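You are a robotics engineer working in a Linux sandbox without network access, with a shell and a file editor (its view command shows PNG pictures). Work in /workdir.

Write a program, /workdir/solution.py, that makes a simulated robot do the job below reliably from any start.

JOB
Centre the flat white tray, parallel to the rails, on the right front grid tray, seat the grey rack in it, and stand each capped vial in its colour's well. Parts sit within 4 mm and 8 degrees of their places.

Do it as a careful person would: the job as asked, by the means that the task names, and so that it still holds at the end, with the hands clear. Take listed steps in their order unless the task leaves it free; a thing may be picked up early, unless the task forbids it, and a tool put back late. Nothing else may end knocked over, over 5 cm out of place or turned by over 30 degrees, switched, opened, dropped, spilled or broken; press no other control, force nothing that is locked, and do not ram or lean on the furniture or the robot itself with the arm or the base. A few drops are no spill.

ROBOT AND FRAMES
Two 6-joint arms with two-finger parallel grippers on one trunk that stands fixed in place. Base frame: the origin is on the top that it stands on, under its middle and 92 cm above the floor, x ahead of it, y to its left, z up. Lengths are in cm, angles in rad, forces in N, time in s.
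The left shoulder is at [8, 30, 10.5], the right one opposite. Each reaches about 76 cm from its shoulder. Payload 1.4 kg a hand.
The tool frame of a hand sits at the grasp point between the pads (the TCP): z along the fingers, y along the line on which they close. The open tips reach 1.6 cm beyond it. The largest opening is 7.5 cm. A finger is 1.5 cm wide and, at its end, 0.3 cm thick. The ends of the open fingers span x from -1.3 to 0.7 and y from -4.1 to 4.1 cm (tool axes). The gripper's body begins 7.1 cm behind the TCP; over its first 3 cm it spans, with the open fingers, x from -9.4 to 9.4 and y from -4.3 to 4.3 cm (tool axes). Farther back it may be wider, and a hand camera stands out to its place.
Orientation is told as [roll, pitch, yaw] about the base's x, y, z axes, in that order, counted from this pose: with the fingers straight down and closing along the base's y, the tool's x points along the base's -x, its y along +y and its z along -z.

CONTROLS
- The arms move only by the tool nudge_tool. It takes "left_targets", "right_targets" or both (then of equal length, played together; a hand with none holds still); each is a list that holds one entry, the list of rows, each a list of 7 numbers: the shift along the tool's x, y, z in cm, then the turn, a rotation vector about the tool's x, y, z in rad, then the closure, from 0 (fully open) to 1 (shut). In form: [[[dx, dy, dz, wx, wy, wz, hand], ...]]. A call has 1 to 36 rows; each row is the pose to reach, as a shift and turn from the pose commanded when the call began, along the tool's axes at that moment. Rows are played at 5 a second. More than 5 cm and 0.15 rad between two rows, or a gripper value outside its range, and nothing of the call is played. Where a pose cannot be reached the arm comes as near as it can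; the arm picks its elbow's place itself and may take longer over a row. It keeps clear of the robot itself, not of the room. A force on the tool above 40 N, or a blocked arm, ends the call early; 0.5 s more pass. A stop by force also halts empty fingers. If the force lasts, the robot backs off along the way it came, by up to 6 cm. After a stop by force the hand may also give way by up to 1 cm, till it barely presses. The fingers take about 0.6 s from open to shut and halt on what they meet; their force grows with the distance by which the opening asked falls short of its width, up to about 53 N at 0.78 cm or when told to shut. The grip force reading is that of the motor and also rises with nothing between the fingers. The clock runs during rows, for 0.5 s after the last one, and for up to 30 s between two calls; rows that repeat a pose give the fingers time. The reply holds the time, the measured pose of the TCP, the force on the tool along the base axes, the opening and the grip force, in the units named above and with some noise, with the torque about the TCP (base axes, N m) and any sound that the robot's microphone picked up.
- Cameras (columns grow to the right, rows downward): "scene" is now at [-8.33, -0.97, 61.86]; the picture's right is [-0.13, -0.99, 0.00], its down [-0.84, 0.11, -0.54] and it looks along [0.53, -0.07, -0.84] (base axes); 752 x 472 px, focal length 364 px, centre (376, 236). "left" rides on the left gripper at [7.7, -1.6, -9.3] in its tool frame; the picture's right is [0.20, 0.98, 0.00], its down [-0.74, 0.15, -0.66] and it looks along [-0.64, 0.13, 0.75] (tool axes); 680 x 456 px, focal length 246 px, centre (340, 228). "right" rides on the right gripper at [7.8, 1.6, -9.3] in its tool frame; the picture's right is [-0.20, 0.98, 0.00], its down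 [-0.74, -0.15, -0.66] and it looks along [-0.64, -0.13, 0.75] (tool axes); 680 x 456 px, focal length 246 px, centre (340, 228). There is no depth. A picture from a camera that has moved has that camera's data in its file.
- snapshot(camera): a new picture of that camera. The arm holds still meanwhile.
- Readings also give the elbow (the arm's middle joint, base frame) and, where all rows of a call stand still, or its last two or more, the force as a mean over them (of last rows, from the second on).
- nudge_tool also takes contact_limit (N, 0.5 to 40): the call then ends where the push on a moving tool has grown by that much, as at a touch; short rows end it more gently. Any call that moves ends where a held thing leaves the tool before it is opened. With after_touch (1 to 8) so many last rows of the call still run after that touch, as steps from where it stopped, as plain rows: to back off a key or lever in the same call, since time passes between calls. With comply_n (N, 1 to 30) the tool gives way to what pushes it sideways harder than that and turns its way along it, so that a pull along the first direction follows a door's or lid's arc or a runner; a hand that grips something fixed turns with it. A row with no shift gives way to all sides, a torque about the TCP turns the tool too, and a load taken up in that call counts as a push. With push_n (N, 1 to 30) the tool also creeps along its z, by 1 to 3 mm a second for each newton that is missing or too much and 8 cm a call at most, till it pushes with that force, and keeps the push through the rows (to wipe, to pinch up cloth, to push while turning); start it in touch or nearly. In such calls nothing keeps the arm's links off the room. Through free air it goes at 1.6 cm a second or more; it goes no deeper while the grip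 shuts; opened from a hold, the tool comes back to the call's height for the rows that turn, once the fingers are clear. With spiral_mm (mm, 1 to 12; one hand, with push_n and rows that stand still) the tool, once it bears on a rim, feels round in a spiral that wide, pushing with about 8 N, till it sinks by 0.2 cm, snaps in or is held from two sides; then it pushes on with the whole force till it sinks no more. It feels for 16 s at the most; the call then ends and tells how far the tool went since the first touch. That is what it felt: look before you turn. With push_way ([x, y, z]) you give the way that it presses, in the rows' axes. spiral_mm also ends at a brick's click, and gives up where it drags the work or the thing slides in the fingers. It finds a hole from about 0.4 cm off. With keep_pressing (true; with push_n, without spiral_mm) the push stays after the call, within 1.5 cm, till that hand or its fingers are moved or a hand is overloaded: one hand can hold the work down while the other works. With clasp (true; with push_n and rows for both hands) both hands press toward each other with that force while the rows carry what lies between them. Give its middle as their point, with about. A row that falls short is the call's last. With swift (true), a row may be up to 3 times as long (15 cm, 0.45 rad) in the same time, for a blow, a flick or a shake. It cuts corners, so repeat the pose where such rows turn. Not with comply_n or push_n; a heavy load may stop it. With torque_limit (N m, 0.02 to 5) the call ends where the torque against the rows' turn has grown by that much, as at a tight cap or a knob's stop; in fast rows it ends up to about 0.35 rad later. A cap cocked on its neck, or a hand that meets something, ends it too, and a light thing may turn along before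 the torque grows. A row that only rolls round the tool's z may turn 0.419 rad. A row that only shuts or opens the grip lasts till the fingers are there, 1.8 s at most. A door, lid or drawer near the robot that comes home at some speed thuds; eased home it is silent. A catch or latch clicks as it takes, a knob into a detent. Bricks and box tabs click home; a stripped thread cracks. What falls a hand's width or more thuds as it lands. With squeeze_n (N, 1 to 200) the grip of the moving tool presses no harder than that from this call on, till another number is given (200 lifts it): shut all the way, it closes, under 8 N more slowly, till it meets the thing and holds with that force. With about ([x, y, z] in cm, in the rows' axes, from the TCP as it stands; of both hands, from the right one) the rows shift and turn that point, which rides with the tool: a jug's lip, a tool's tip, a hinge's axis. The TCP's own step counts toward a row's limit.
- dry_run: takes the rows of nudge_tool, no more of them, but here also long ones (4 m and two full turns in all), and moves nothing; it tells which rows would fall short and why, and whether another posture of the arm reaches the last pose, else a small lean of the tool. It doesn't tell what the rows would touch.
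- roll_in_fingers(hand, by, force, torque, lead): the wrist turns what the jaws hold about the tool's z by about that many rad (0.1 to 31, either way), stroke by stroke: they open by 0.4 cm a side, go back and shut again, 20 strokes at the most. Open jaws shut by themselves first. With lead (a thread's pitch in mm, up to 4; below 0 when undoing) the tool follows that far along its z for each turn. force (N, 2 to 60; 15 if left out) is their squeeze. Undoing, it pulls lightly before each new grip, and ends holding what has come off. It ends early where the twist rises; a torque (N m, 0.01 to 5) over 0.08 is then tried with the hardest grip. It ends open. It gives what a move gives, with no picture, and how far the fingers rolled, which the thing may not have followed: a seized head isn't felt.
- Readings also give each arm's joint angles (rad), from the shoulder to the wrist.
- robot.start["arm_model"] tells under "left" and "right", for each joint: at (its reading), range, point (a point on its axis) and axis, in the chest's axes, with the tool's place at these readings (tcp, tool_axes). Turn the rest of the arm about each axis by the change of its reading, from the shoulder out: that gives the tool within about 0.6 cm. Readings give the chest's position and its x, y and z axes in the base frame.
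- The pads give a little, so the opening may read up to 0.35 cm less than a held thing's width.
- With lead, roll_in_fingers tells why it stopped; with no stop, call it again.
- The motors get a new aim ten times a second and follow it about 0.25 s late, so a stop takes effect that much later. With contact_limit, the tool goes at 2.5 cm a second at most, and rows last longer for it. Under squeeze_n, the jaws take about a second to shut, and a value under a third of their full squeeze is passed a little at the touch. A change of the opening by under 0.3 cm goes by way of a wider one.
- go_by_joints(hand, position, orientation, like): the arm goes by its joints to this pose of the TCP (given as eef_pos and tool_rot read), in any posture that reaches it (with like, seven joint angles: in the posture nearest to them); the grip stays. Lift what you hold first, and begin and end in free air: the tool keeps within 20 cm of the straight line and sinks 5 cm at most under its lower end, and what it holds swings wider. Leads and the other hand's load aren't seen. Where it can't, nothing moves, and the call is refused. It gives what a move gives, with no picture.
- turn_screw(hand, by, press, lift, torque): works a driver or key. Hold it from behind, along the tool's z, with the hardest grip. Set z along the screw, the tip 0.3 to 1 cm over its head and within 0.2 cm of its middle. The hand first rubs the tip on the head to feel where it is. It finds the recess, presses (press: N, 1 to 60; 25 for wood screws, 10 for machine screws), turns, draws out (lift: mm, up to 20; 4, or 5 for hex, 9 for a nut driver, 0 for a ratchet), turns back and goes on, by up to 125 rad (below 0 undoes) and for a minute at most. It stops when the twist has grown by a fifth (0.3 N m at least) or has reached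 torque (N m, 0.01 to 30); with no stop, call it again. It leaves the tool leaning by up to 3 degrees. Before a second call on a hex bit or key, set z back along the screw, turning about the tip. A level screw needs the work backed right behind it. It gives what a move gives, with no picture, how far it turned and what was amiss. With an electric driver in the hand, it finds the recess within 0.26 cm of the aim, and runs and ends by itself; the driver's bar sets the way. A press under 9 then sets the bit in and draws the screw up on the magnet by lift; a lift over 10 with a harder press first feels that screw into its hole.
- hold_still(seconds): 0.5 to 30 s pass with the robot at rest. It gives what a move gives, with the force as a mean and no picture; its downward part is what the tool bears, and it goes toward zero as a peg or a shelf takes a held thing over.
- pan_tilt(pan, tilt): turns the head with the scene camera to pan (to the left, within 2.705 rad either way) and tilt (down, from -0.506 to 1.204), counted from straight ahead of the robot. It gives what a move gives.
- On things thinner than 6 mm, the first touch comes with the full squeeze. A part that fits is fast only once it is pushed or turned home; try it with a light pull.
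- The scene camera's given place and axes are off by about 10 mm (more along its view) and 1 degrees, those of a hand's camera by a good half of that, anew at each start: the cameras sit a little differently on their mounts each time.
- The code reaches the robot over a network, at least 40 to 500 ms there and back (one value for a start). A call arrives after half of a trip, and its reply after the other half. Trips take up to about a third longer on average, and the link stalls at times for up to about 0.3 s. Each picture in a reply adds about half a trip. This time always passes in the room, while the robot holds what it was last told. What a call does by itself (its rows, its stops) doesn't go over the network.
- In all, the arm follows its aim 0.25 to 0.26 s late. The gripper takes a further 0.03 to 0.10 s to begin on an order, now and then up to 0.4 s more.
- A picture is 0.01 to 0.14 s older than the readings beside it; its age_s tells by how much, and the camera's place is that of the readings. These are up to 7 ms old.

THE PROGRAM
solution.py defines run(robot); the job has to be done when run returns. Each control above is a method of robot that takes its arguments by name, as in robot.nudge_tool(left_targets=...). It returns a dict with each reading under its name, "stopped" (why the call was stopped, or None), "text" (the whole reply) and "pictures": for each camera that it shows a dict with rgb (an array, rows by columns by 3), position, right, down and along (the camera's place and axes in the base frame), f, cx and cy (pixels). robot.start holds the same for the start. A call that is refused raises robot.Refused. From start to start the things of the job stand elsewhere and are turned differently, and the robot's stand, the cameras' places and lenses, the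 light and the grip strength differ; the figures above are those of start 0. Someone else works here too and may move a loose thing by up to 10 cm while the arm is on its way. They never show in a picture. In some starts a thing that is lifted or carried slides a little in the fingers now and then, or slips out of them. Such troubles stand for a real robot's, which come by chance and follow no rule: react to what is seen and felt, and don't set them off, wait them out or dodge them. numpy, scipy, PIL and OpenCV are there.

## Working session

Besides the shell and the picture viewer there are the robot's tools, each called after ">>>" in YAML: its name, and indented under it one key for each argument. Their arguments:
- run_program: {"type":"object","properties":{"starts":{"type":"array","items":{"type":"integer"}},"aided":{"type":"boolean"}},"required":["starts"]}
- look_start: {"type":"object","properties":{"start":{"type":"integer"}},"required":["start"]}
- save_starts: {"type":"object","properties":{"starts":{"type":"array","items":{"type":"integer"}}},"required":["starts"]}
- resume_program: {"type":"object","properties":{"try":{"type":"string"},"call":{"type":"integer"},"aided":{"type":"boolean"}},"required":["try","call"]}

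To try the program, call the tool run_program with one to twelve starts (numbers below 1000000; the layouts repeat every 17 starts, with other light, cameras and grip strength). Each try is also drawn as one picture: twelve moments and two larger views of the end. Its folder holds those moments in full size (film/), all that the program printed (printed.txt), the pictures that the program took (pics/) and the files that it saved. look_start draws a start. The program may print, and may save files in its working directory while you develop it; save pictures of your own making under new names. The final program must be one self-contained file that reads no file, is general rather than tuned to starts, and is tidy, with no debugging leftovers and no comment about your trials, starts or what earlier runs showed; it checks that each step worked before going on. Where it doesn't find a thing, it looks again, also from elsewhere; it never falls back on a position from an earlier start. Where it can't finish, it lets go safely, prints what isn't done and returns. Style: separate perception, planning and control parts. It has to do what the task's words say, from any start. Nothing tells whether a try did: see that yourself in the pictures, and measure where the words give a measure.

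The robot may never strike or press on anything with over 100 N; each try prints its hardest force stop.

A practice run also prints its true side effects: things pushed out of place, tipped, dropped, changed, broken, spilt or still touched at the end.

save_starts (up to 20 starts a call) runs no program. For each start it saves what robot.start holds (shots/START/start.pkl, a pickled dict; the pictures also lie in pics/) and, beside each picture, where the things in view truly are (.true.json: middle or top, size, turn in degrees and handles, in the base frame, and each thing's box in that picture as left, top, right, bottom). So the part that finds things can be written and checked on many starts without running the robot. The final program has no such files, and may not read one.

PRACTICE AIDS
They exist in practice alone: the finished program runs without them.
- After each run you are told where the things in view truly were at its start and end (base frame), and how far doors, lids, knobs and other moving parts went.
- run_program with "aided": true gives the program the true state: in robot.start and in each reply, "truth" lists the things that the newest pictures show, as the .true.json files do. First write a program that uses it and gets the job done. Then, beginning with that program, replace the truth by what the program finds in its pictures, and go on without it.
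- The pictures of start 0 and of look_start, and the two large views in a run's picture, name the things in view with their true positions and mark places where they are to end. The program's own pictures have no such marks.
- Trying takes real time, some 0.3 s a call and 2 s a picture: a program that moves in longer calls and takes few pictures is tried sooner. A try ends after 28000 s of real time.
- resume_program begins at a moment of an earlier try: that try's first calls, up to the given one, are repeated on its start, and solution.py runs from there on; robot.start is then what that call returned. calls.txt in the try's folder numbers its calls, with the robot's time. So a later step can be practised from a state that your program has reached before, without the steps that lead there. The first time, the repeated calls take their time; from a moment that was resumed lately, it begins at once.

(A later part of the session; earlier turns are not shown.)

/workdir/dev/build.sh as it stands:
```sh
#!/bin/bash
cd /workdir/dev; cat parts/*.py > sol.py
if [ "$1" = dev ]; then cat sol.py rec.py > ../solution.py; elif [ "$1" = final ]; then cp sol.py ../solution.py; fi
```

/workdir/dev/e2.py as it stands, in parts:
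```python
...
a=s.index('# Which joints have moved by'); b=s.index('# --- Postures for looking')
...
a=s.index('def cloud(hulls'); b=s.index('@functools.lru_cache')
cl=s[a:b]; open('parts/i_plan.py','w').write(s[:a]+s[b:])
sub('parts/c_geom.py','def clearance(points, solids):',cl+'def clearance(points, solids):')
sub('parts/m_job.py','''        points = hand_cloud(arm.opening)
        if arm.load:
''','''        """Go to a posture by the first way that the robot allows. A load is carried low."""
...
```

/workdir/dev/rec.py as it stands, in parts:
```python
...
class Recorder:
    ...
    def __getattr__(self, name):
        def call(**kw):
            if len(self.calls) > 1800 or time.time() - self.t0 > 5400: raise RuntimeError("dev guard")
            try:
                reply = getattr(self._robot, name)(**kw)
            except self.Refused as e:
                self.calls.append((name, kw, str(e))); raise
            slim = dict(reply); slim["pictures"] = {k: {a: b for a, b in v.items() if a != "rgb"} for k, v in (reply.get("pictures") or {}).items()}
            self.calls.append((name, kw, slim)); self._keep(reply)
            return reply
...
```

View /workdir/pics/a.png

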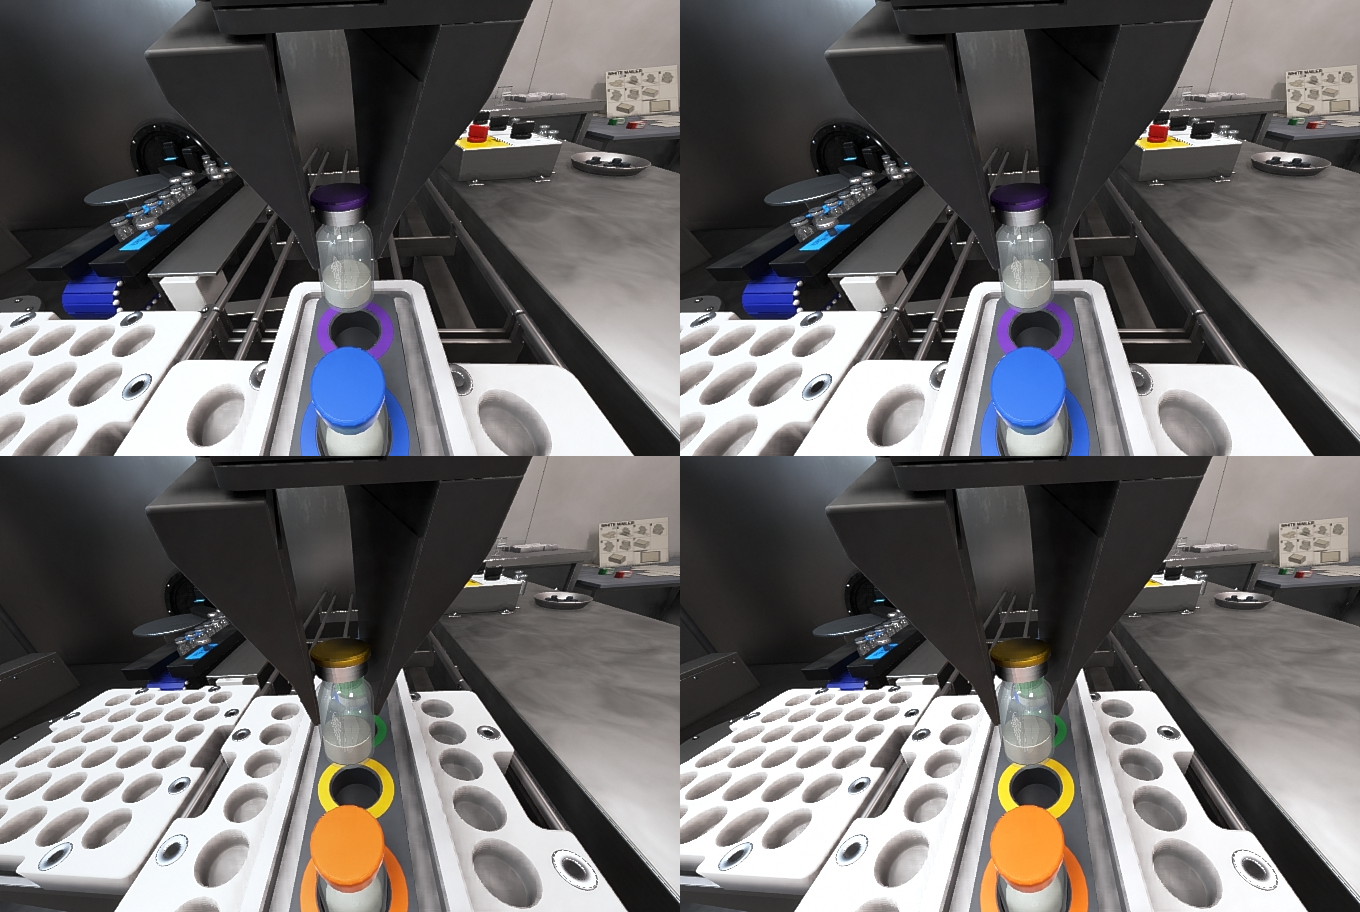

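```bash
cd /workdir/runs/027_start121; ls pics | grep png | sort -n | sed 's/.png//; s/right/r/; s/left/l/; s/scene/S/; s/_//' | tr '\n' ' '; cat ../../dev/util.py | head -40
```

```text
000l 000r 000S 010S 014l 018l 022l 026l 030l 034l 038l 042l 046l 055r 059r 063r 066r 070r 074r 078r 082r 085r 092S 094S 096S 098S 104l 112r 118r 123r 126r 133r 138r 139r 144r 167r 172r 175r 181r 183r 190r 195r 196r 199r 218r 223r 226r 231r 234r 241r 245r 246r 249r 273r 278r 281r 286r 289r 294r 298r 299r 302r 322r 331l 334l 339l 341l 347l 351l 352l 355l 366l 375r 378r 383r 386r 391r 396r 397r 400r 416r 421r 424r 429r 431r 437r 441r 442r 447r 471r 476r 485r 491r 493r 498r 503r 504r 507r 527r 532r 537r 542r 544r 550r 555r 556r 559r 576r 583r 586r 591r 593r 598r 603r 604r 608r 623r 627r 632r 635r 641r 643r 648r 653r 656r 673r 680r 685r 687r 692r 697r 702r 715r 718r 723r 725r 730r 734r 737r 750r 759r 764r 766r 771r 776r 779r 792r 799r 804r 806r 811r 816r 821r 842l 847l 852l 854l 859l 863l 866l 885r 890r 899r 901r 908r 912r 915r 932r 935r 940r 942r 949r 953r 954r 957r 982r 986r 989r 994r 996r 1003r 1007r 1008r 1011r 1028r 1032r 1035r 1040r 1042r 1049r 1052r 1053r 1058r 1072r 1076r 1080r 1089r 1091r 1098r 1112r 1116r 1119r 1124r 1126r 1133r 1138r 1139r 1142r 1164r 1169r 1172r 1177r 1179r 1188r 1192r 1193r 1196r 1221r 1229l 1236l 1241l 1243l 1248l 1252l 1253l 1263l 1284l 1292r 1295r 1300r 1302r 1307r 1312r 1313r 1318r 1338r 1344r 1347r 1352r 1354r 1359r 1364r 1365r 1368r 1387r 1392r 1395r 1400r 1402r 1408r 1412r 1413r 1418r 1433r 1439r 1444r 1449r 1451r 1456r 1461r 1462r 1465r 1476r 1482r 1489r 1494r 1496r 1501r 1506r 1507r 1510r 1527r 1531r import pickle,json,glob,time,sys
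from sol import *
np.set_printoptions(precision=2,suppress=True,linewidth=200)
def start(i): return pickle.load(open(f'/workdir/shots/{i}/start.pkl','rb'))
def truth(i):
    T={}
    for c in('left','right','scene'):
        for t in json.load(open(f'/workdir/shots/{i}/pics/000_{c}.true.json'))['things']: T[t['name'].split()[0].split('-')[0]]=t
    return T
def tpose(t): return flat_pose(t['centre'][0],t['centre'][1],t['foot_top_z'][0],np.radians(t['yaw']+90))
def log(name): return pickle.load(open(f'/workdir/runs/{name}/log.pkl','rb'))
def read_pose(r,h): return pose(r[h+'_eef_pos'],Rotation.from_euler('xyz',r[h+'_tool_rot']).as_matrix()@FINGERS_DOWN)
def deg(c): return np.r_[c[:3],np.degrees(c[3:])]
def save(ims,cols=2,out='/workdir/pics/a.png'):
    h=max(i.shape[0] for i in ims);w=max(i.shape[1] for i in ims)
    M=np.zeros((h*((len(ims)+cols-1)//cols),w*cols,3),np.uint8)
    for j,i in enumerate(ims):
        if i.ndim==2:i=np.dstack([i]*3)
        M[j//cols*h:j//cols*h+i.shape[0],j%cols*w:j%cols*w+i.shape[1]]=np.clip(i,0,255)
    cv2.imwrite(out,M[...,::-1])
def dots(im,px,col,s=1):
    for u,v in np.reshape(px,(-1,2)):
        u,v=int((u+.5)*s),int((v+.5)*s)
        if 0<=u<im.shape[1]-1 and 0<=v<im.shape[0]-1: im[v:v+2,u:u+2]=col
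def top(v,frame,half,cell):
    _,_,P=v.from_above(v.grey,frame,half,cell); px=v.project(P); return (sample(v.rgb,px)*(v.shows(px,0)*.5+.5)[...,None])[::-1,::-1].copy()
from PIL import Image
def full_log(name):
    import os
    run=sorted(glob.glob(f'/workdir/runs/{name}*'))[0]
    st,calls=pickle.load(open(run+'/log.pkl','rb')); fs=sorted((f for f in glob.glob(run+'/pics/*.png') if not f.split('/')[-1].startswith('000')),key=lambda f:int(f.split('/')[-1].split('_')[0])); k=0
    for n,kw,r in calls:
        if not isinstance(r,str):
            for c,p in r['pictures'].items():
                if k<len(fs) and fs[k].endswith(c+'.png'): p['rgb']=np.array(Image.open(fs[k]).convert('RGB')); p['file']=fs[k]
                k+=1
    return st,calls
```

View /workdir/runs/027_start121/film.png

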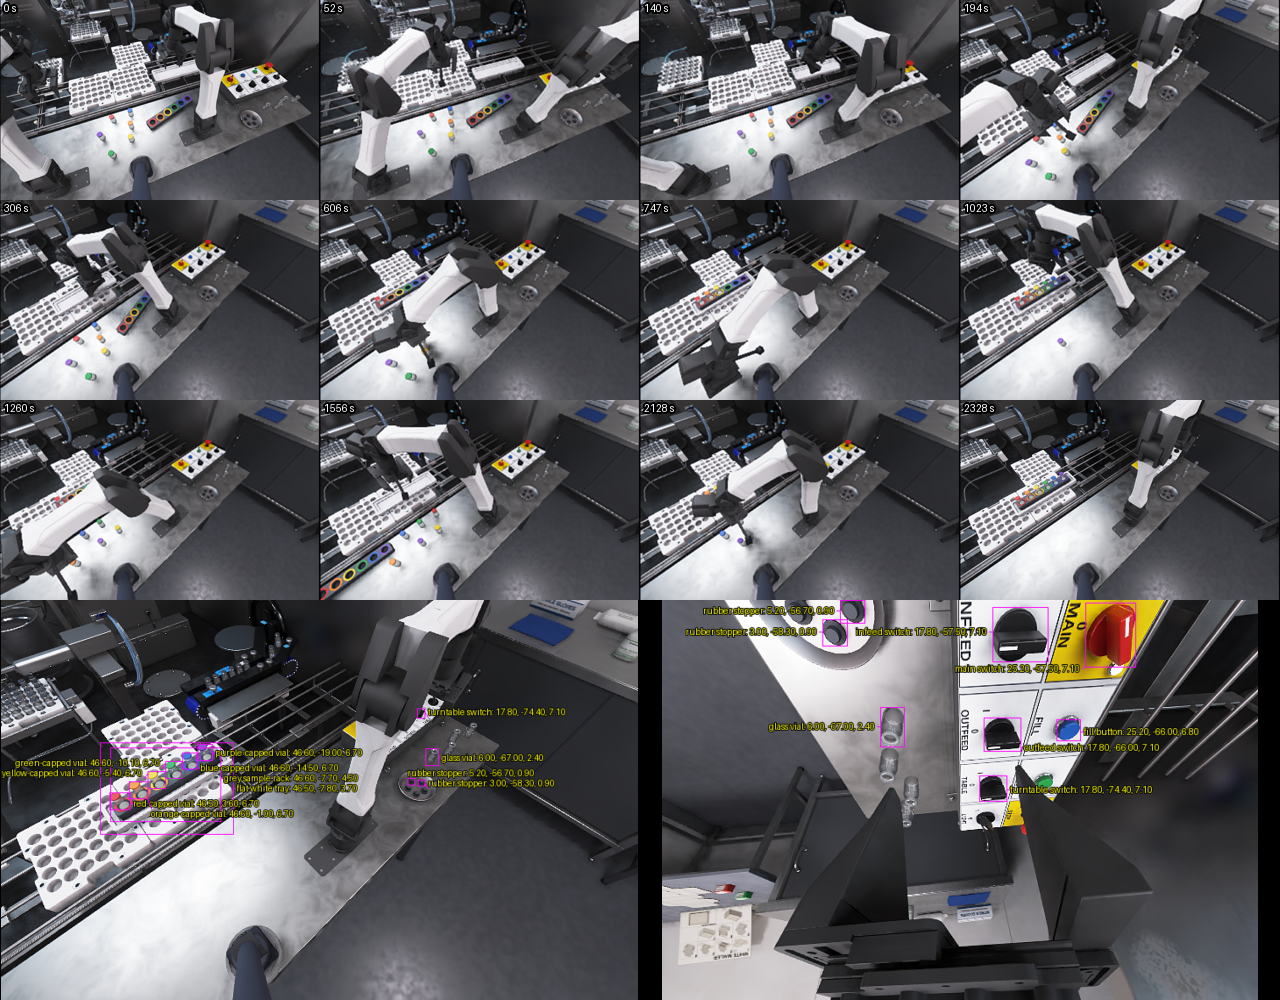

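```bash
cd /workdir/runs/027_start121/pics; python3 -c "
import cv2,numpy as np,glob
ims=[cv2.imread(glob.glob(n+'_*.png')[0])[::-1,::-1].copy() for n in ('322','366','627','632')]
cv2.imwrite('/workdir/pics/a.png',np.vstack([np.hstack(ims[:2]),np.hstack(ims[2:])]))"; cat /workdir/dev/parts/d_view.py /workdir/dev/parts/e_grid.py
```

```text
# ======================================================================================================
# Perception
# ======================================================================================================

def sample(image, pixels):
    """Interpolated values of an image at a two-dimensional array of pixels."""
    pixels = np.clip(pixels, -9999, 9999).astype(np.float32)
    return cv2.remap(image, pixels[..., 0], pixels[..., 1], cv2.INTER_LINEAR, borderMode=cv2.BORDER_REPLICATE)


def peaks(score, size, least):
    """Rows and columns of the local maxima of a score, best first."""
    found = np.argwhere((score >= cv2.dilate(score, np.ones((size, size)))) & (score > least))
    return found[np.argsort(-score[tuple(found.T)])]


class View:
    """A picture and the pose of its camera."""

    def __init__(self, picture):
        self.rgb = cv2.GaussianBlur(np.asarray(picture["rgb"], np.float32), (0, 0), 0.6)
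        self.grey = self.rgb.mean(2)
        lit = (self.grey > 70) & (self.rgb.max(2) < 245)
        if lit.any():
            cast = np.median(self.rgb[lit] / self.grey[lit, None], 0)
            self.rgb = np.minimum(self.rgb / cast, 255 / cast.max())
        self.hsv = cv2.cvtColor(self.rgb, cv2.COLOR_RGB2HSV)
        self.chroma = self.hsv[..., 1] * self.hsv[..., 2]
        self.gripper, self.covered = [], np.zeros(self.grey.shape, np.uint8)
        self.camera = pose(picture["position"], true_axes([picture["right"], picture["down"], picture["along"]]))
        self.focal = picture["f"]
        self.centre = np.array([picture["cx"], picture["cy"]]) - 0.5

    @property
    def eye(self):
        return self.camera[:3, 3]

    def tint(self, colour):
        """How far each pixel departs from grey toward this colour."""
        return self.rgb @ np.cos(np.radians(HUES[colour] - np.array([0, 120, 240]))).astype(np.float32)

    def vivid(self):
        return self.chroma > np.clip(0.27 * self.hsv[..., 2], 24, 40)

    def coloured(self, colour):
        slack = 15 if HUES[colour] < 90 else 21
        return self.vivid() & (abs(wrapped(self.hsv[..., 0] - HUES[colour], 360)) < slack)

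    def project(self, points):
        local = apply(inverse(self.camera), points)
        return local[..., :2] / np.maximum(local[..., 2:], 0.05) * self.focal + self.centre

    def rays(self, pixels):
        slopes = (np.asarray(pixels, float) - self.centre) / self.focal
        return unit(np.concatenate([slopes, np.ones_like(slopes[..., :1])], -1) @ self.camera[:3, :3].T)

    def on_level(self, pixels, height, frame=np.eye(4)):
        """Where the rays through these pixels meet the plane z = height of a frame, in that frame."""
        eye, rays = apply(inverse(frame), self.eye), self.rays(pixels) @ frame[:3, :3]
        return eye + rays * (height - eye[2]) / np.minimum(rays[..., 2:], -0.01)

    def frames(self, pixels, margin):
        """Which pixels lie in the picture."""
        return ((pixels >= margin) & (pixels < np.array(self.grey.shape[::-1]) - margin)).all(-1)

    def hides(self, points, bodies):
        """Which points lie in or behind one of the convex bodies, each given by its corners."""
        hidden = np.zeros(len(points), bool)
        for faces in (ConvexHull(corners).equations for corners in bodies):
            rates = (points - self.eye) @ faces[:, :3].T + 1e-12
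            shares = (0.12 - faces @ np.r_[self.eye, 1]) / rates
            hidden |= np.where(rates < 0, shares, 0).max(1) < np.where(rates > 0, shares, 1).min(1)
        return hidden

    def shows(self, points, bodies=()):
        """Which points lie in the picture, hidden neither by the gripper nor by these bodies."""
        return self.frames(self.project(points), 4) & ~self.hides(points, self.gripper + list(bodies))

    def set_gripper(self, bodies):
        self.gripper, self.covered = bodies, np.zeros_like(self.covered)
        for corners in bodies:
            ahead = corners[(corners - self.eye) @ self.camera[:3, 2] > 0.5]
            cv2.fillConvexPoly(self.covered, cv2.convexHull(self.project(ahead).round().astype(np.int32)), 1)
        self.covered = cv2.dilate(self.covered, np.ones((7, 7)))

    def move_by(self, frame):
        self.camera, self.gripper = frame @ self.camera, [apply(frame, corners) for corners in self.gripper]

    def from_above(self, image, frame, half, cell):
        """An image of this view laid on the xy plane of a frame, where it is valid, and the points of its cells."""
        x, y = np.meshgrid(np.arange(-half[0], half[0], cell), np.arange(-half[1], half[1], cell), indexing="ij")
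        points = apply(frame, np.stack([x, y, np.zeros_like(x)], -1))
        pixels = self.project(points)
        valid = self.frames(pixels, 0) & (sample(self.covered, pixels) == 0)
        return sample(image.astype(np.float32), pixels), valid, points


def outline(points, along, brighter):
    """Samples of an edge. Each is three points: on the edge, a little along it, a little to its brighter side."""
    return np.stack(np.broadcast_arrays(points, points + 0.02 * along, points + 0.02 * brighter), -2).reshape(-1, 3, 3)


def circles(centres, radius, count, outward=1):
    ways = compass(count)
    return outline(np.reshape(centres, (-1, 1, 3)) + radius * ways, np.cross(UP, ways), outward * ways)


def edge_profiles(image, pixels, reach):
    """Cuts across a projected outline: its normals, the offsets along them, and the image's values there."""
    along = unit(pixels[:, 1] - pixels[:, 0])
    normals = np.c_[along[:, 1], -along[:, 0]]
    normals *= np.where(((pixels[:, 2] - pixels[:, 0]) * normals).sum(1) < 0, -1, 1)[:, None]
    offsets = np.arange(-reach - 1.5, reach + 1.6, 0.5)
    return normals, offsets, sample(image, pixels[:, :1] + normals[:, None] * offsets[:, None])


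def steepest_rise(offsets, profiles):
    """For each profile the offset and height of its clearest rise, favouring those near the middle. In colour, a
    change of any kind counts as a rise."""
    rise = profiles[:, 4:] - profiles[:, :-4]
    rise = rise if rise.ndim == 2 else length(rise)
    before, here, after, offsets = rise[:, :-2], rise[:, 1:-1], rise[:, 2:], offsets[3:-3]
    heights = np.where((here >= before) & (here > after), here, 0)
    best = np.arange(len(here)), (heights * (1 - 0.5 * (offsets / offsets[-1]) ** 2)).argmax(1)
    bend = np.minimum(before[best] + after[best] - 2 * here[best], -1e-6)
    return offsets[best[1]] + np.clip(0.25 * (before[best] - after[best]) / bend, -0.25, 0.25), heights[best]


Edges = namedtuple("Edges", "points pixels normals sought")
Fit = namedtuple("Fit", "pose information agreeing share")

# A pose, by how much it may be shifted along and turned about the axes of a frame that rides on it, and within how
# many pixels its edges are sought in each round.
Belief = namedtuple("Belief", "pose spread about reaches", defaults=[np.eye(4), (7.5, 4.5, 2.5, 2)])
NEAR_REACHES, FAR_REACHES = (4, 2.5, 2), (14, 8, 4, 2.5, 2)


def find_edges(view, image, model, frame, reach, least, bodies=()):
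    """Match a model's outline at this pose to rises in an image within reach pixels, except behind the bodies.
    In colour, only those count that run the outline's way."""
    model = model[view.shows(apply(frame, model[:, 0]), bodies)]
    if not len(model):
        return Edges(np.zeros((0, 3)), np.zeros((0, 2)), np.zeros((0, 2)), 0)
    pixels = view.project(apply(frame, model))
    normals, offsets, profiles = edge_profiles(image, pixels, reach)
    shifts, heights = steepest_rise(offsets, profiles)
    matches, found = pixels[:, 0] + normals * shifts[:, None], heights > least
    if image.ndim == 3:
        along = normals[:, ::-1] * (1, -1)
        before, after = sample(image, np.array([matches - along, matches + along]))
        found &= length(after - before) < 0.7 * heights
    return Edges(model[found, 0], matches[found], normals[found], len(model))


def joined(groups):
    points, pixels, normals, sought = zip(*groups)
    return Edges(np.concatenate(points), np.concatenate(pixels), np.concatenate(normals), sum(sought))


def misses(view, edges, frame):
    """By how many pixels the model at this pose misses its edges."""
    return ((view.project(apply(frame, edges.points)) - edges.pixels) * edges.normals).sum(1)


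def fit_pose(view, edges_at, belief):
    """Refine a belief on the edges that edges_at(pose, reach) finds."""
    def frame(x):
        return belief.pose @ belief.about @ offset(x) @ inverse(belief.about)

    change = np.zeros(6)
    for reach in belief.reaches:
        edges = edges_at(frame(change), reach)
        change, information = solve(lambda x: misses(view, edges, frame(x)), change, belief.spread, robust=0.3 * reach)
    agreeing = int((abs(misses(view, edges, frame(change))) < 0.9).sum())
    return Fit(frame(change), information, agreeing, agreeing / max(edges.sought, 1))


def merit_of(fit):
    return fit.agreeing ** 0.5 * fit.share ** 1.5


def resting(shift, yaw):
    """The spread of the pose of a thing that rests on a level support."""
    return np.array([shift, shift, 0.1, 0.006, 0.006, yaw])


def loose(shift, angle):
    return np.repeat([shift, angle], 3)


# --- Grid trays ---------------------------------------------------------------------------------------

def grid_template(cell):
    """How a grid tray looks from above."""
    x, y = np.meshgrid(*[np.arange(-(half // cell), half // cell + 1) * cell for half in GRID_HALF], indexing="ij")
    to_hole = length(np.stack([x, y], -1)[:, :, None] - GRID_HOLES[:, :2]).min(-1)
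    notches = (abs(x) > 9.9) & (abs(y) < 2.8) | (abs(y) > 10.1) & (abs(x) < 3.3)
    return cv2.GaussianBlur(((to_hole > GRID_HOLE_RADIUS) & ~notches).astype(np.float32), (0, 0), 0.3 / cell)


def find_grids(view, cell=0.2):
    """Rough poses of the empty grid trays, in the robot's frame: the right front one first, or none at all."""
    template = grid_template(cell)

    def search(yaw):
        image, _, points = view.from_above(view.grey, flat_pose(55, 0, GRID_TOP, yaw), (42, 75), cell)
        score = cv2.matchTemplate(image, template, cv2.TM_CCOEFF_NORMED)
        return [(score[tuple(at)], flat_pose(*points[tuple(at + np.array(template.shape) // 2)][:2], 0, yaw))
                for at in peaks(score, int(36 / cell), 0.4)]

    def merit(yaw):
        return sum(score for score, _ in search(yaw)[:2])

    yaw = max(np.radians(np.arange(-30, 31, 3)), key=merit)
    yaw = max(yaw + np.radians(np.arange(-2, 2.1, 0.5)), key=merit)
    grids = [grid for _, grid in search(yaw)]
    places = np.reshape([turn(-yaw * UP) @ grid[:3, 3] for grid in grids], (-1, 3))
    front = [i for i, place in enumerate(places) if place[0] < places[:, 0].min() + GRID_HALF[0]]
    if len(front) < 2:
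        return []
    distances = length(places - places[min(front, key=lambda i: places[i, 1])])
    return [grids[i] for i in np.argsort(distances) if distances[i] < 40]


def hole_marks(view, cell=0.15):
    """Pixels of what looks like the middle of a grid tray's hole, nearest to the camera first."""
    image, valid, points = view.from_above(view.grey, pose(GRID_TOP * UP), (38, 38), cell)
    x, y = np.mgrid[-12:13, -12:13] * cell
    disc = cv2.GaussianBlur((np.hypot(x, y) > GRID_HOLE_RADIUS).astype(np.float32), (0, 0), 1.2)
    score = np.pad(cv2.matchTemplate(image, disc, cv2.TM_CCOEFF_NORMED), 12)
    lightest, darkest = cv2.dilate(image, np.ones((21, 21))), cv2.erode(image, np.ones((21, 21)))
    score *= (cv2.erode(valid.astype(np.uint8), np.ones((11, 11))) > 0) & (lightest > 100) & (lightest - darkest > 25)
    marks = points[tuple(peaks(score, 15, 0.55).T)]
    marks = marks[np.argsort(length(marks - view.eye))]
    return view.project(marks[length(marks - view.eye) < 45])


def match_holes(view, grids, spread):
    """The pose of the station, within spread of where it is believed, that lays the most holes on marks."""
    holes = np.concatenate([apply(grid, GRID_HOLES) for grid in grids])
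    marks = hole_marks(view)
    seen = view.on_level(marks, GRID_TOP)

    def distances(frame):
        return length(view.on_level(marks, GRID_TOP, frame)[:, None] - holes)

    def lattice_from(seed):
        change = np.r_[seed - holes[length(holes - seed).argmin()], 0, 0, 0]
        for radius, slack in ((5.5, 1.1), (11, 0.9), (60, 0.8), (60, 0.4)):
            apart = distances(offset(change))
            used = (apart.min(1) < slack) & (length(seen - seed) < radius)
            matched = holes[apart.argmin(1)[used]]
            change, _ = solve(lambda x: (view.project(apply(offset(x), matched)) - marks[used]).ravel() / 2,
                              change, spread, 2)
        return offset(change)

    def merit(frame):
        near = holes[length(apply(frame, holes) - view.eye) < 42]
        edges = find_edges(view, view.grey, circles(near, GRID_HOLE_RADIUS, 12), frame, 2.5, 12)
        return len(edges.points) - 0.6 * edges.sought - 2 * np.square(change_between(np.eye(4), frame) / spread).sum()

    in_lattice = (abs(length(seen[:, None] - seen) - GRID_PITCH[:2].mean()) < 0.9).sum(1) > 2
    seeds = seen[in_lattice & (distances(np.eye(4)).min(1) < 3)][:18:3]
    lattice = max(map(lattice_from, seeds), key=lambda frame: (distances(frame) < 0.4).sum(), default=np.eye(4))
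    return max((lattice @ pose(GRID_PITCH * (i, j, 0)) for i in range(-3, 4) for j in range(-3, 4)), key=merit)


def fit_grids(view, grids, believed, spread, play, bodies=()):
    """Fit the station's pose to the grid trays' holes, while each further grid tray may shift by about play.
    Returns the fit, or None where too few holes show, and the grid trays' poses in the station."""
    spread = np.r_[spread, np.tile([play, play, play / 30], len(grids) - 1)]
    unknowns = np.zeros(len(spread))

    def layout(x):
        shifts = x[6:].reshape(-1, 3)
        return grids[:1] + [grid @ flat_pose(dx, dy, 0, yaw) for grid, (dx, dy, yaw) in zip(grids[1:], shifts)]

    def frames(x):
        return [moved(believed, x[:6]) @ grid for grid in layout(x)]

    def residuals(x):
        return np.concatenate([misses(view, edges, frame) for edges, frame in zip(groups, frames(x))])

    distances = [length(apply(frame, GRID_HOLES) - view.eye) for frame in frames(unknowns)]
    models = [circles(GRID_HOLES[far < max(1.6 * np.min(distances), 32)], GRID_HOLE_RADIUS, 16) for far in distances]
    for reach in (4.5, 3, 2, 1.5):
        groups = [find_edges(view, view.grey, model, frame, reach, 10, bodies)
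                  for model, frame in zip(models, frames(unknowns))]
        unknowns, information = solve(residuals, unknowns, spread, robust=0.3 * reach)
    agreeing = int((abs(residuals(unknowns)) < 0.9).sum())
    others = information[6:, 6:] + np.diag(spread[6:] ** -2.0)
    information = information[:6, :6] - information[:6, 6:] @ np.linalg.solve(others, information[6:, :6])
    fit = Fit(moved(believed, unknowns[:6]), information, agreeing, agreeing / max(joined(groups).sought, 1))
    return (fit, layout(unknowns)) if agreeing > 45 and fit.share > 0.45 else (None, grids)
```

View /workdir/pics/a.png

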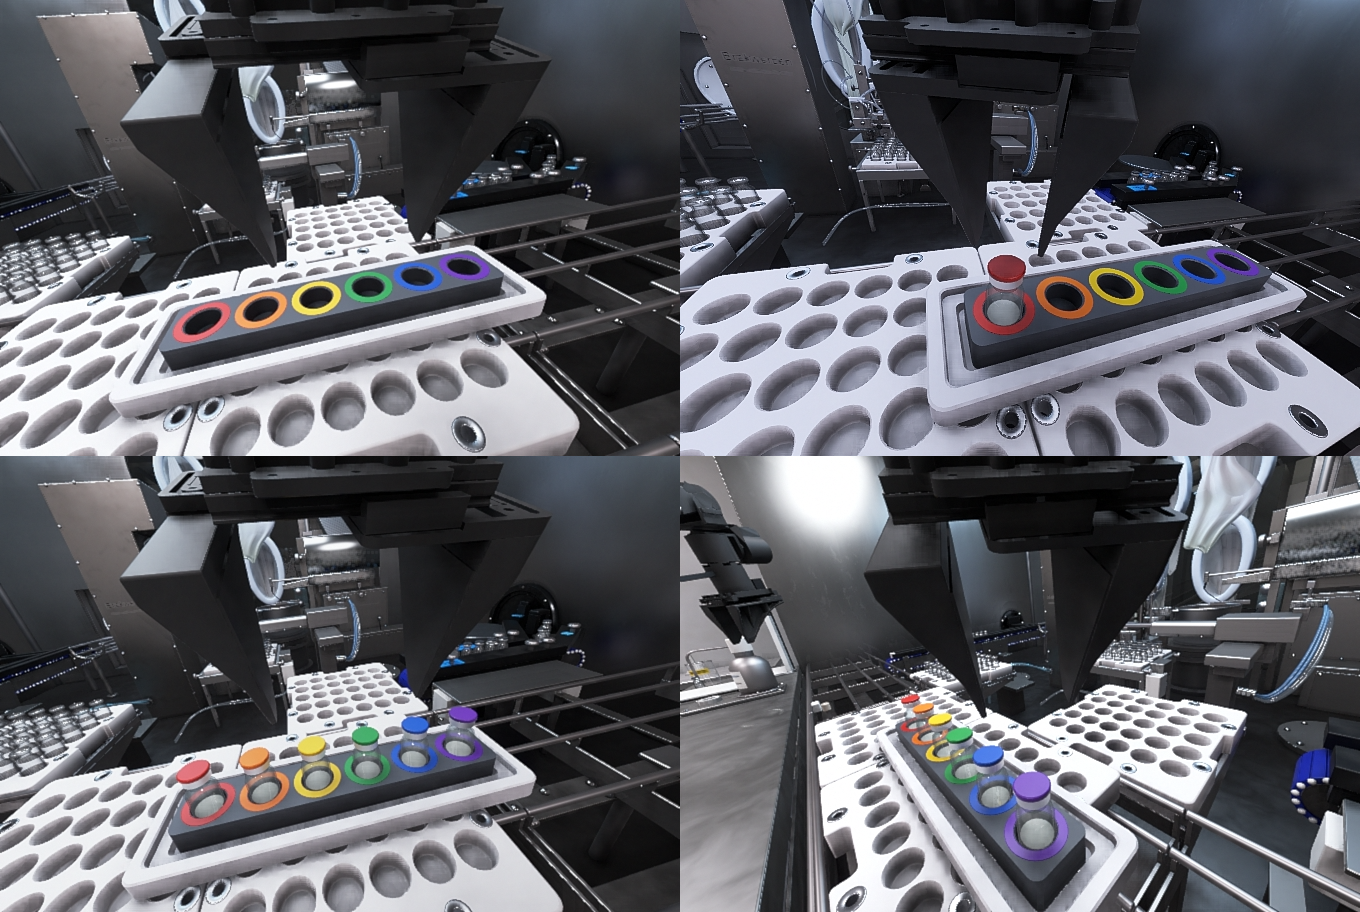

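```bash
cd /workdir/dev && bash build.sh dev && sed -i 's/len(self.calls) > 1800/len(self.calls) > 680/' ../solution.py && cat t30.py
```

```text
"""regression of find / follow_held / survey on logged runs"""
from replay import *
import os
def events(name):
    p=f'/workdir/dev/ev_{name}.pkl'
    if os.path.exists(p): return pickle.load(open(p,'rb'))
    src=open(sorted(glob.glob(f'/workdir/runs/{name}*'))[0]+'/solution.py').read().split('# ---- development only')[0]
    ns={'__name__':'old'}; exec(src,ns); R=Replay(name); ev=[]
    for m in('find','follow_held','track'):
        def w(m=m,f=getattr(ns['Station'],m)):
            def g(s,view,thing,*a):
                i=max(j for j in range(R.n) if R.log[j][0]=='snapshot'); cam=R.log[i][1]['camera']; arm=getattr(job,cam) if cam!='scene' else None
                e=dict(kind=m,by=sys._getframe(1).f_code.co_name,call=R.n,name=thing.name,file=R.log[i][2]['pictures'][cam]['file'],pic={k:v for k,v in R.log[i][2]['pictures'][cam].items() if k!='rgb'},camera=view.camera.copy(),gripper=view.gripper,args=a,
                  tool=arm and view.camera@inverse(arm.mount),width=arm and arm.width,truth=dict(R.truth),hand=cam,grids=s.grids,poses=[None if getattr(t,'lost',0) else t.pose for t in s.things])
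                r=f(s,view,thing,*a); e['result']=r if m=='find' else thing.pose; ev.append(e); return r
            return g
        setattr(ns['Station'],m,w())
    try: job=ns['Job'](R); ns['print']=lambda *a: None; job.do()
    except Done as e: print(e)
    pickle.dump(ev,open(p,'wb')); return ev
def station_of(e):
    s=Station(); s.grids=e['grids']
    for t,p in zip(s.things,e['poses']):
        if p is not None: t.pose,t.lost=p,False
    return s,next(t for t in s.things if t.name==e['name'])
def tr(e):
    t=e['truth'].get({'white':'flat'}.get(e['name'].split()[0],e['name'].split()[0])); return t and (np.array(t['centre'])-[*e['truth']['central']['centre'][:2],0],t['tilt'])
def d(T): return None if T is None else deg(change_between(np.eye(4),T))
if __name__=='__main__':
  for name in sys.argv[1:]:
    t0=time.time(); E=events(name); t1=time.time()
    for e in E:
        s,t=station_of(e); v=view_of(e); r=getattr(s,e['kind'])(v,t,*e['args']); r=r if e['kind']=='find' else t.pose; o=e['result']
        if (r is None)!=(o is None) or r is not None and max(length(apply(r,[(0,0,0),(0,0,t.top)])-apply(o,[(0,0,0),(0,0,t.top)])))>0.25:
            print(name,e['call'],e['kind'],e['by'],e['hand'],e['name'],'old',d(o),'new',d(r),tr(e))
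    print(name,len(E),round(t1-t0),round(time.time()-t1))
```

>>> run_program:
  starts: [121,124,125]
  aided: true

```text
start 121: the program ran to its end; ended at 1076 s after 681 calls; force stops 0; side effects: none; picture: runs/028_start121/film.png
truly, at the start (base frame, cm): flat white tray middle [46.3, -37.0, 0.9], turned -90.0 degrees; grey sample rack middle [21.0, -21.2, 1.2], turned -73.0 degrees; green-capped vial middle [9.7, 9.7, 2.6], turned -121.0 degrees; red-capped vial middle [25.6, 6.6, 2.6], turned 57.0 degrees; purple-capped vial middle [19.0, 12.8, 2.6], turned -117.0 degrees; yellow-capped vial middle [13.7, 0.9, 2.6], turned -125.0 degrees; blue-capped vial middle [26.1, -2.0, 2.6], turned -105.0 degrees; orange-capped vial middle [19.7, -0.6, 2.6], turned -61.0 degrees; lane stop peg middle [37.0, 40.5, 0.8], slid to 0.0 (shut 0.0, open 2.5); left grid tray middle [46.6, 14.6, 1.4], turned -90.0 degrees; central grid tray middle [46.6, -7.6, 1.4], turned -90.0 degrees; glass vial middle [64.3, 33.1, 1.9], turned -151.0 degrees; glass vial middle [64.3, 36.3, 1.9], turned 172.0 degrees; glass vial middle [64.3, 39.6, 1.9], turned 135.0 degrees; glass vial middle [67.9, 33.1, 1.9], turned 71.0 degrees; glass vial middle [67.9, 36.3, 1.9], turned 34.0 degrees
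truly, at the end (base frame, cm): flat white tray middle [46.4, -7.6, 3.7], turned -90.0 degrees; grey sample rack middle [46.4, -7.3, 4.5], turned -91.0 degrees; green-capped vial middle [46.4, -9.5, 6.7], turned -150.0 degrees; red-capped vial middle [46.4, 4.0, 6.7], turned 27.0 degrees; purple-capped vial middle [46.2, -18.7, 6.7], turned -42.0 degrees; yellow-capped vial middle [46.4, -5.1, 6.7], turned -126.0 degrees; blue-capped vial middle [46.3, -14.1, 6.7], turned -46.0 degrees; orange-capped vial middle [46.5, -0.6, 6.7], turned -2.0 degrees; central grid tray middle [46.6, -7.6, 1.4], turned -90.0 degrees; left grid tray middle [46.7, 14.6, 1.4], turned -90.0 degrees; side grid tray middle [71.6, -12.9, -0.3], turned -90.0 degrees; glass vial middle [64.3, 36.3, 1.9], turned 172.0 degrees; glass vial middle [64.3, 33.1, 1.9], turned -151.0 degrees
truly, parts that move: lane stop peg slides from 0 (shut) to 25 (open) mm: 0 at the start, 0 to 0 on the way, 0 at the end; main switch turns from 0 (shut) to 60 (open) degrees: 60 at the start, 60 to 60 on the way, 60 at the end; outfeed switch turns from 0 (shut) to 60 (open) degrees: 0 at the start, 0 to 0 on the way, 0 at the end; infeed switch turns from 0 (shut) to 60 (open) degrees: 0 at the start, 0 to 0 on the way, 0 at the end; turntable switch turns from 0 (shut) to 60 (open) degrees: 0 at the start, 0 to 0 on the way, 0 at the end; fill button slides from 0 (shut) to 4 (open) mm: -0 at the start, -0 to -0 on the way, -0 at the end
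Traceback (most recent call last):
  File "solution.py", line 1483, in follow
    if self.allows(aims):
       ~~~~~~~~~~~^^^^^^
  File "solution.py", line 1969, in g
    r = f(self, *a, **k)
  File "solution.py", line 1463, in allows
    return not any("fall short" in remark for remark in self.robot.dry_run(**{f"{self.hand}_targets": [rows]}))
                                                        ~~~~~~~~~~~~~~~~~~^^^^^^^^^^^^^^^^^^^^^^^^^^^^^^^^^^^^
  File "solution.py", line 1943, in call
    if len(self.calls) > 680 or time.time() - self.t0 > 5400: raise RuntimeError("dev guard")
                                                              ^^^^^^^^^^^^^^^^^^^^^^^^^^^^^^^
RuntimeError: dev guard

start 124: the program ran to its end; ended at 943 s after 681 calls; force stops 0; side effects: none; picture: runs/028_start124/film.png
truly, at the start (base frame, cm): flat white tray middle [46.3, -42.0, 0.9], turned -90.0 degrees; grey sample rack middle [15.5, -21.1, 1.2], turned -90.0 degrees; green-capped vial middle [13.6, 12.9, 2.6], turned -116.0 degrees; red-capped vial middle [13.2, 1.9, 2.6], turned -21.0 degrees; purple-capped vial middle [21.0, 10.5, 2.6], turned -96.0 degrees; yellow-capped vial middle [20.7, 2.3, 2.6], turned 1.0 degrees; blue-capped vial middle [21.8, -4.7, 2.6], turned -77.0 degrees; orange-capped vial middle [25.6, -13.8, 2.6], turned -89.0 degrees; lane stop peg middle [37.0, 35.5, 0.8], slid to 0.0 (shut 0.0, open 2.5); central grid tray middle [46.6, -12.6, 1.4], turned -90.0 degrees; left grid tray middle [46.6, 9.6, 1.4], turned -90.0 degrees; glass vial middle [64.3, 28.1, 1.9], turned -151.0 degrees; glass vial middle [64.3, 31.3, 1.9], turned 172.0 degrees; glass vial middle [64.3, 34.6, 1.9], turned 135.0 degrees; glass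 vial middle [67.9, 28.1, 1.9], turned 71.0 degrees; glass vial middle [67.9, 31.3, 1.9], turned 34.0 degrees
truly, at the end (base frame, cm): flat white tray middle [46.7, -12.4, 3.7], turned -90.0 degrees; grey sample rack middle [46.6, -12.4, 4.5], turned -89.0 degrees; green-capped vial middle [46.6, -14.7, 6.7], turned -145.0 degrees; red-capped vial middle [46.5, -1.2, 6.7], turned 115.0 degrees; purple-capped vial middle [21.0, 10.5, 2.6], turned -96.0 degrees; yellow-capped vial middle [46.6, -10.2, 6.7], turned 31.0 degrees; blue-capped vial middle [21.8, -4.7, 2.6], turned -77.0 degrees; orange-capped vial middle [46.5, -5.7, 6.7], turned -101.0 degrees; lane stop peg middle [37.0, 35.5, 0.8], slid to 0.0 (shut 0.0, open 2.5); central grid tray middle [46.6, -12.6, 1.4], turned -90.0 degrees; left grid tray middle [46.6, 9.6, 1.4], turned -90.0 degrees; glass vial middle [64.3, 34.6, 1.9], turned 135.0 degrees; glass vial middle [64.3, 31.3, 1.9], turned 172.0 degrees; glass vial middle [64.3, 28.1, 1.9], turned -151.0 degrees; glass vial middle [67.9, 34.6, 1.9], turned -3.0 degrees
truly, parts that move: lane stop peg slides from 0 (shut) to 25 (open) mm: 0 at the start, 0 to 0 on the way, 0 at the end; infeed switch turns from 0 (shut) to 60 (open) degrees: 0 at the start, 0 to 0 on the way, 0 at the end; outfeed switch turns from 0 (shut) to 60 (open) degrees: 0 at the start, 0 to 0 on the way, 0 at the end; main switch turns from 0 (shut) to 60 (open) degrees: 60 at the start, 60 to 60 on the way, 60 at the end; fill button slides from 0 (shut) to 4 (open) mm: -0 at the start, -0 to -0 on the way, -0 at the end
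239 Setback: no hand can take it from where it is
256 Setback: no hand can take it from where it is
272 Setback: no hand can take it from where it is
272 Setback: no hand can take it from where it is
274 Setback: no hand can take it from where it is
274 Setback: no hand can take it from where it is
345 Setback: things had moved when the hand came
Traceback (most recent call last):
  File "solution.py", line 1483, in follow
    if self.allows(aims):
       ~~~~~~~~~~~^^^^^^
  File "solution.py", line 1969, in g
    r = f(self, *a, **k)
  File "solution.py", line 1463, in allows
    return not any("fall short" in remark for remark in self.robot.dry_run(**{f"{self.hand}_targets": [rows]}))
                                                        ~~~~~~~~~~~~~~~~~~^^^^^^^^^^^^^^^^^^^^^^^^^^^^^^^^^^^^
  File "solution.py", line 1943, in call
    if len(self.calls) > 680 or time.time() - self.t0 > 5400: raise RuntimeError("dev guard")
                                                              ^^^^^^^^^^^^^^^^^^^^^^^^^^^^^^^
RuntimeError: dev guard

start 125: the program ran to its end; ended at 1084 s after 681 calls; force stops 0; side effects: none; picture: runs/028_start125/film.png
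truly, at the start (base frame, cm): flat white tray middle [46.3, -62.0, 0.9], turned -90.0 degrees; grey sample rack middle [17.7, -47.5, 1.2], turned -73.0 degrees; green-capped vial middle [12.3, -12.2, 2.6], turned 36.0 degrees; red-capped vial middle [26.7, -9.3, 2.6], turned -112.0 degrees; purple-capped vial middle [24.2, -15.1, 2.6], turned -61.0 degrees; yellow-capped vial middle [14.0, -24.9, 2.6], turned -178.0 degrees; blue-capped vial middle [24.5, -20.9, 2.6], turned -94.0 degrees; orange-capped vial middle [18.9, -23.9, 2.6], turned -83.0 degrees; central grid tray middle [46.6, -32.6, 1.4], turned -90.0 degrees; lane stop peg middle [37.0, 15.5, 0.8], slid to 0.0 (shut 0.0, open 2.5); left grid tray middle [46.6, -10.4, 1.4], turned -90.0 degrees; glass vial middle [64.3, 14.6, 1.9], turned 135.0 degrees; glass vial middle [64.3, 11.3, 1.9], turned 172.0 degrees; glass vial middle [67.9, 14.6, 1.9], turned -3.0 degrees; glass vial middle [64.3, 8.1, 1.9], turned -151.0 degrees; glass vial middle [67.9, 11.3, 1.9], turned 34.0 degrees
truly, at the end (base frame, cm): flat white tray middle [46.6, -32.7, 3.7], turned -90.0 degrees; grey sample rack middle [46.5, -32.7, 4.5], turned -90.0 degrees; red-capped vial middle [46.5, -21.4, 6.7], turned -97.0 degrees; purple-capped vial middle [24.3, -14.7, 2.6], turned -64.0 degrees; yellow-capped vial middle [18.4, -1.2, 2.6], turned 141.0 degrees; orange-capped vial middle [46.6, -26.0, 6.7], turned -128.0 degrees; lane stop peg middle [37.0, 15.5, 0.8], slid to 0.0 (shut 0.0, open 2.5); left grid tray middle [46.7, -10.4, 1.4], turned -90.0 degrees; glass vial middle [64.3, 14.6, 1.9], turned 135.0 degrees; glass vial middle [64.3, 11.3, 1.9], turned 172.0 degrees; glass vial middle [67.9, 14.6, 1.9], turned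 -3.0 degrees; glass vial middle [64.3, 8.1, 1.9], turned -151.0 degrees; glass vial middle [67.9, 11.3, 1.9], turned 34.0 degrees; glass vial middle [67.9, 8.1, 1.9], turned 71.0 degrees; glass vial middle [71.6, 14.6, 1.9], turned -141.0 degrees; loaded grid tray middle [71.6, 16.2, -0.3], turned -90.0 degrees
truly, parts that move: lane stop peg slides from 0 (shut) to 25 (open) mm: 0 at the start, 0 to 0 on the way, 0 at the end; infeed switch turns from 0 (shut) to 60 (open) degrees: 0 at the start, 0 to 0 on the way, 0 at the end; main switch turns from 0 (shut) to 60 (open) degrees: 60 at the start, 60 to 60 on the way, 60 at the end; outfeed switch turns from 0 (shut) to 60 (open) degrees: 0 at the start, 0 to 0 on the way, 0 at the end
313 Setback: the right arm would meet the robot's own body
433 Setback: the rack was not seen in its place
542 Setback: the rack was not seen in its place
595 Setback: the rack was not seen in its place
648 Setback: the rack was not seen in its place
Traceback (most recent call last):
  File "solution.py", line 1483, in follow
    if self.allows(aims):
       ~~~~~~~~~~~^^^^^^
  File "solution.py", line 1969, in g
    r = f(self, *a, **k)
  File "solution.py", line 1463, in allows
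    return not any("fall short" in remark for remark in self.robot.dry_run(**{f"{self.hand}_targets": [rows]}))
                                                        ~~~~~~~~~~~~~~~~~~^^^^^^^^^^^^^^^^^^^^^^^^^^^^^^^^^^^^
  File "solution.py", line 1943, in call
    if len(self.calls) > 680 or time.time() - self.t0 > 5400: raise RuntimeError("dev guard")
                                                              ^^^^^^^^^^^^^^^^^^^^^^^^^^^^^^^
RuntimeError: dev guard
```

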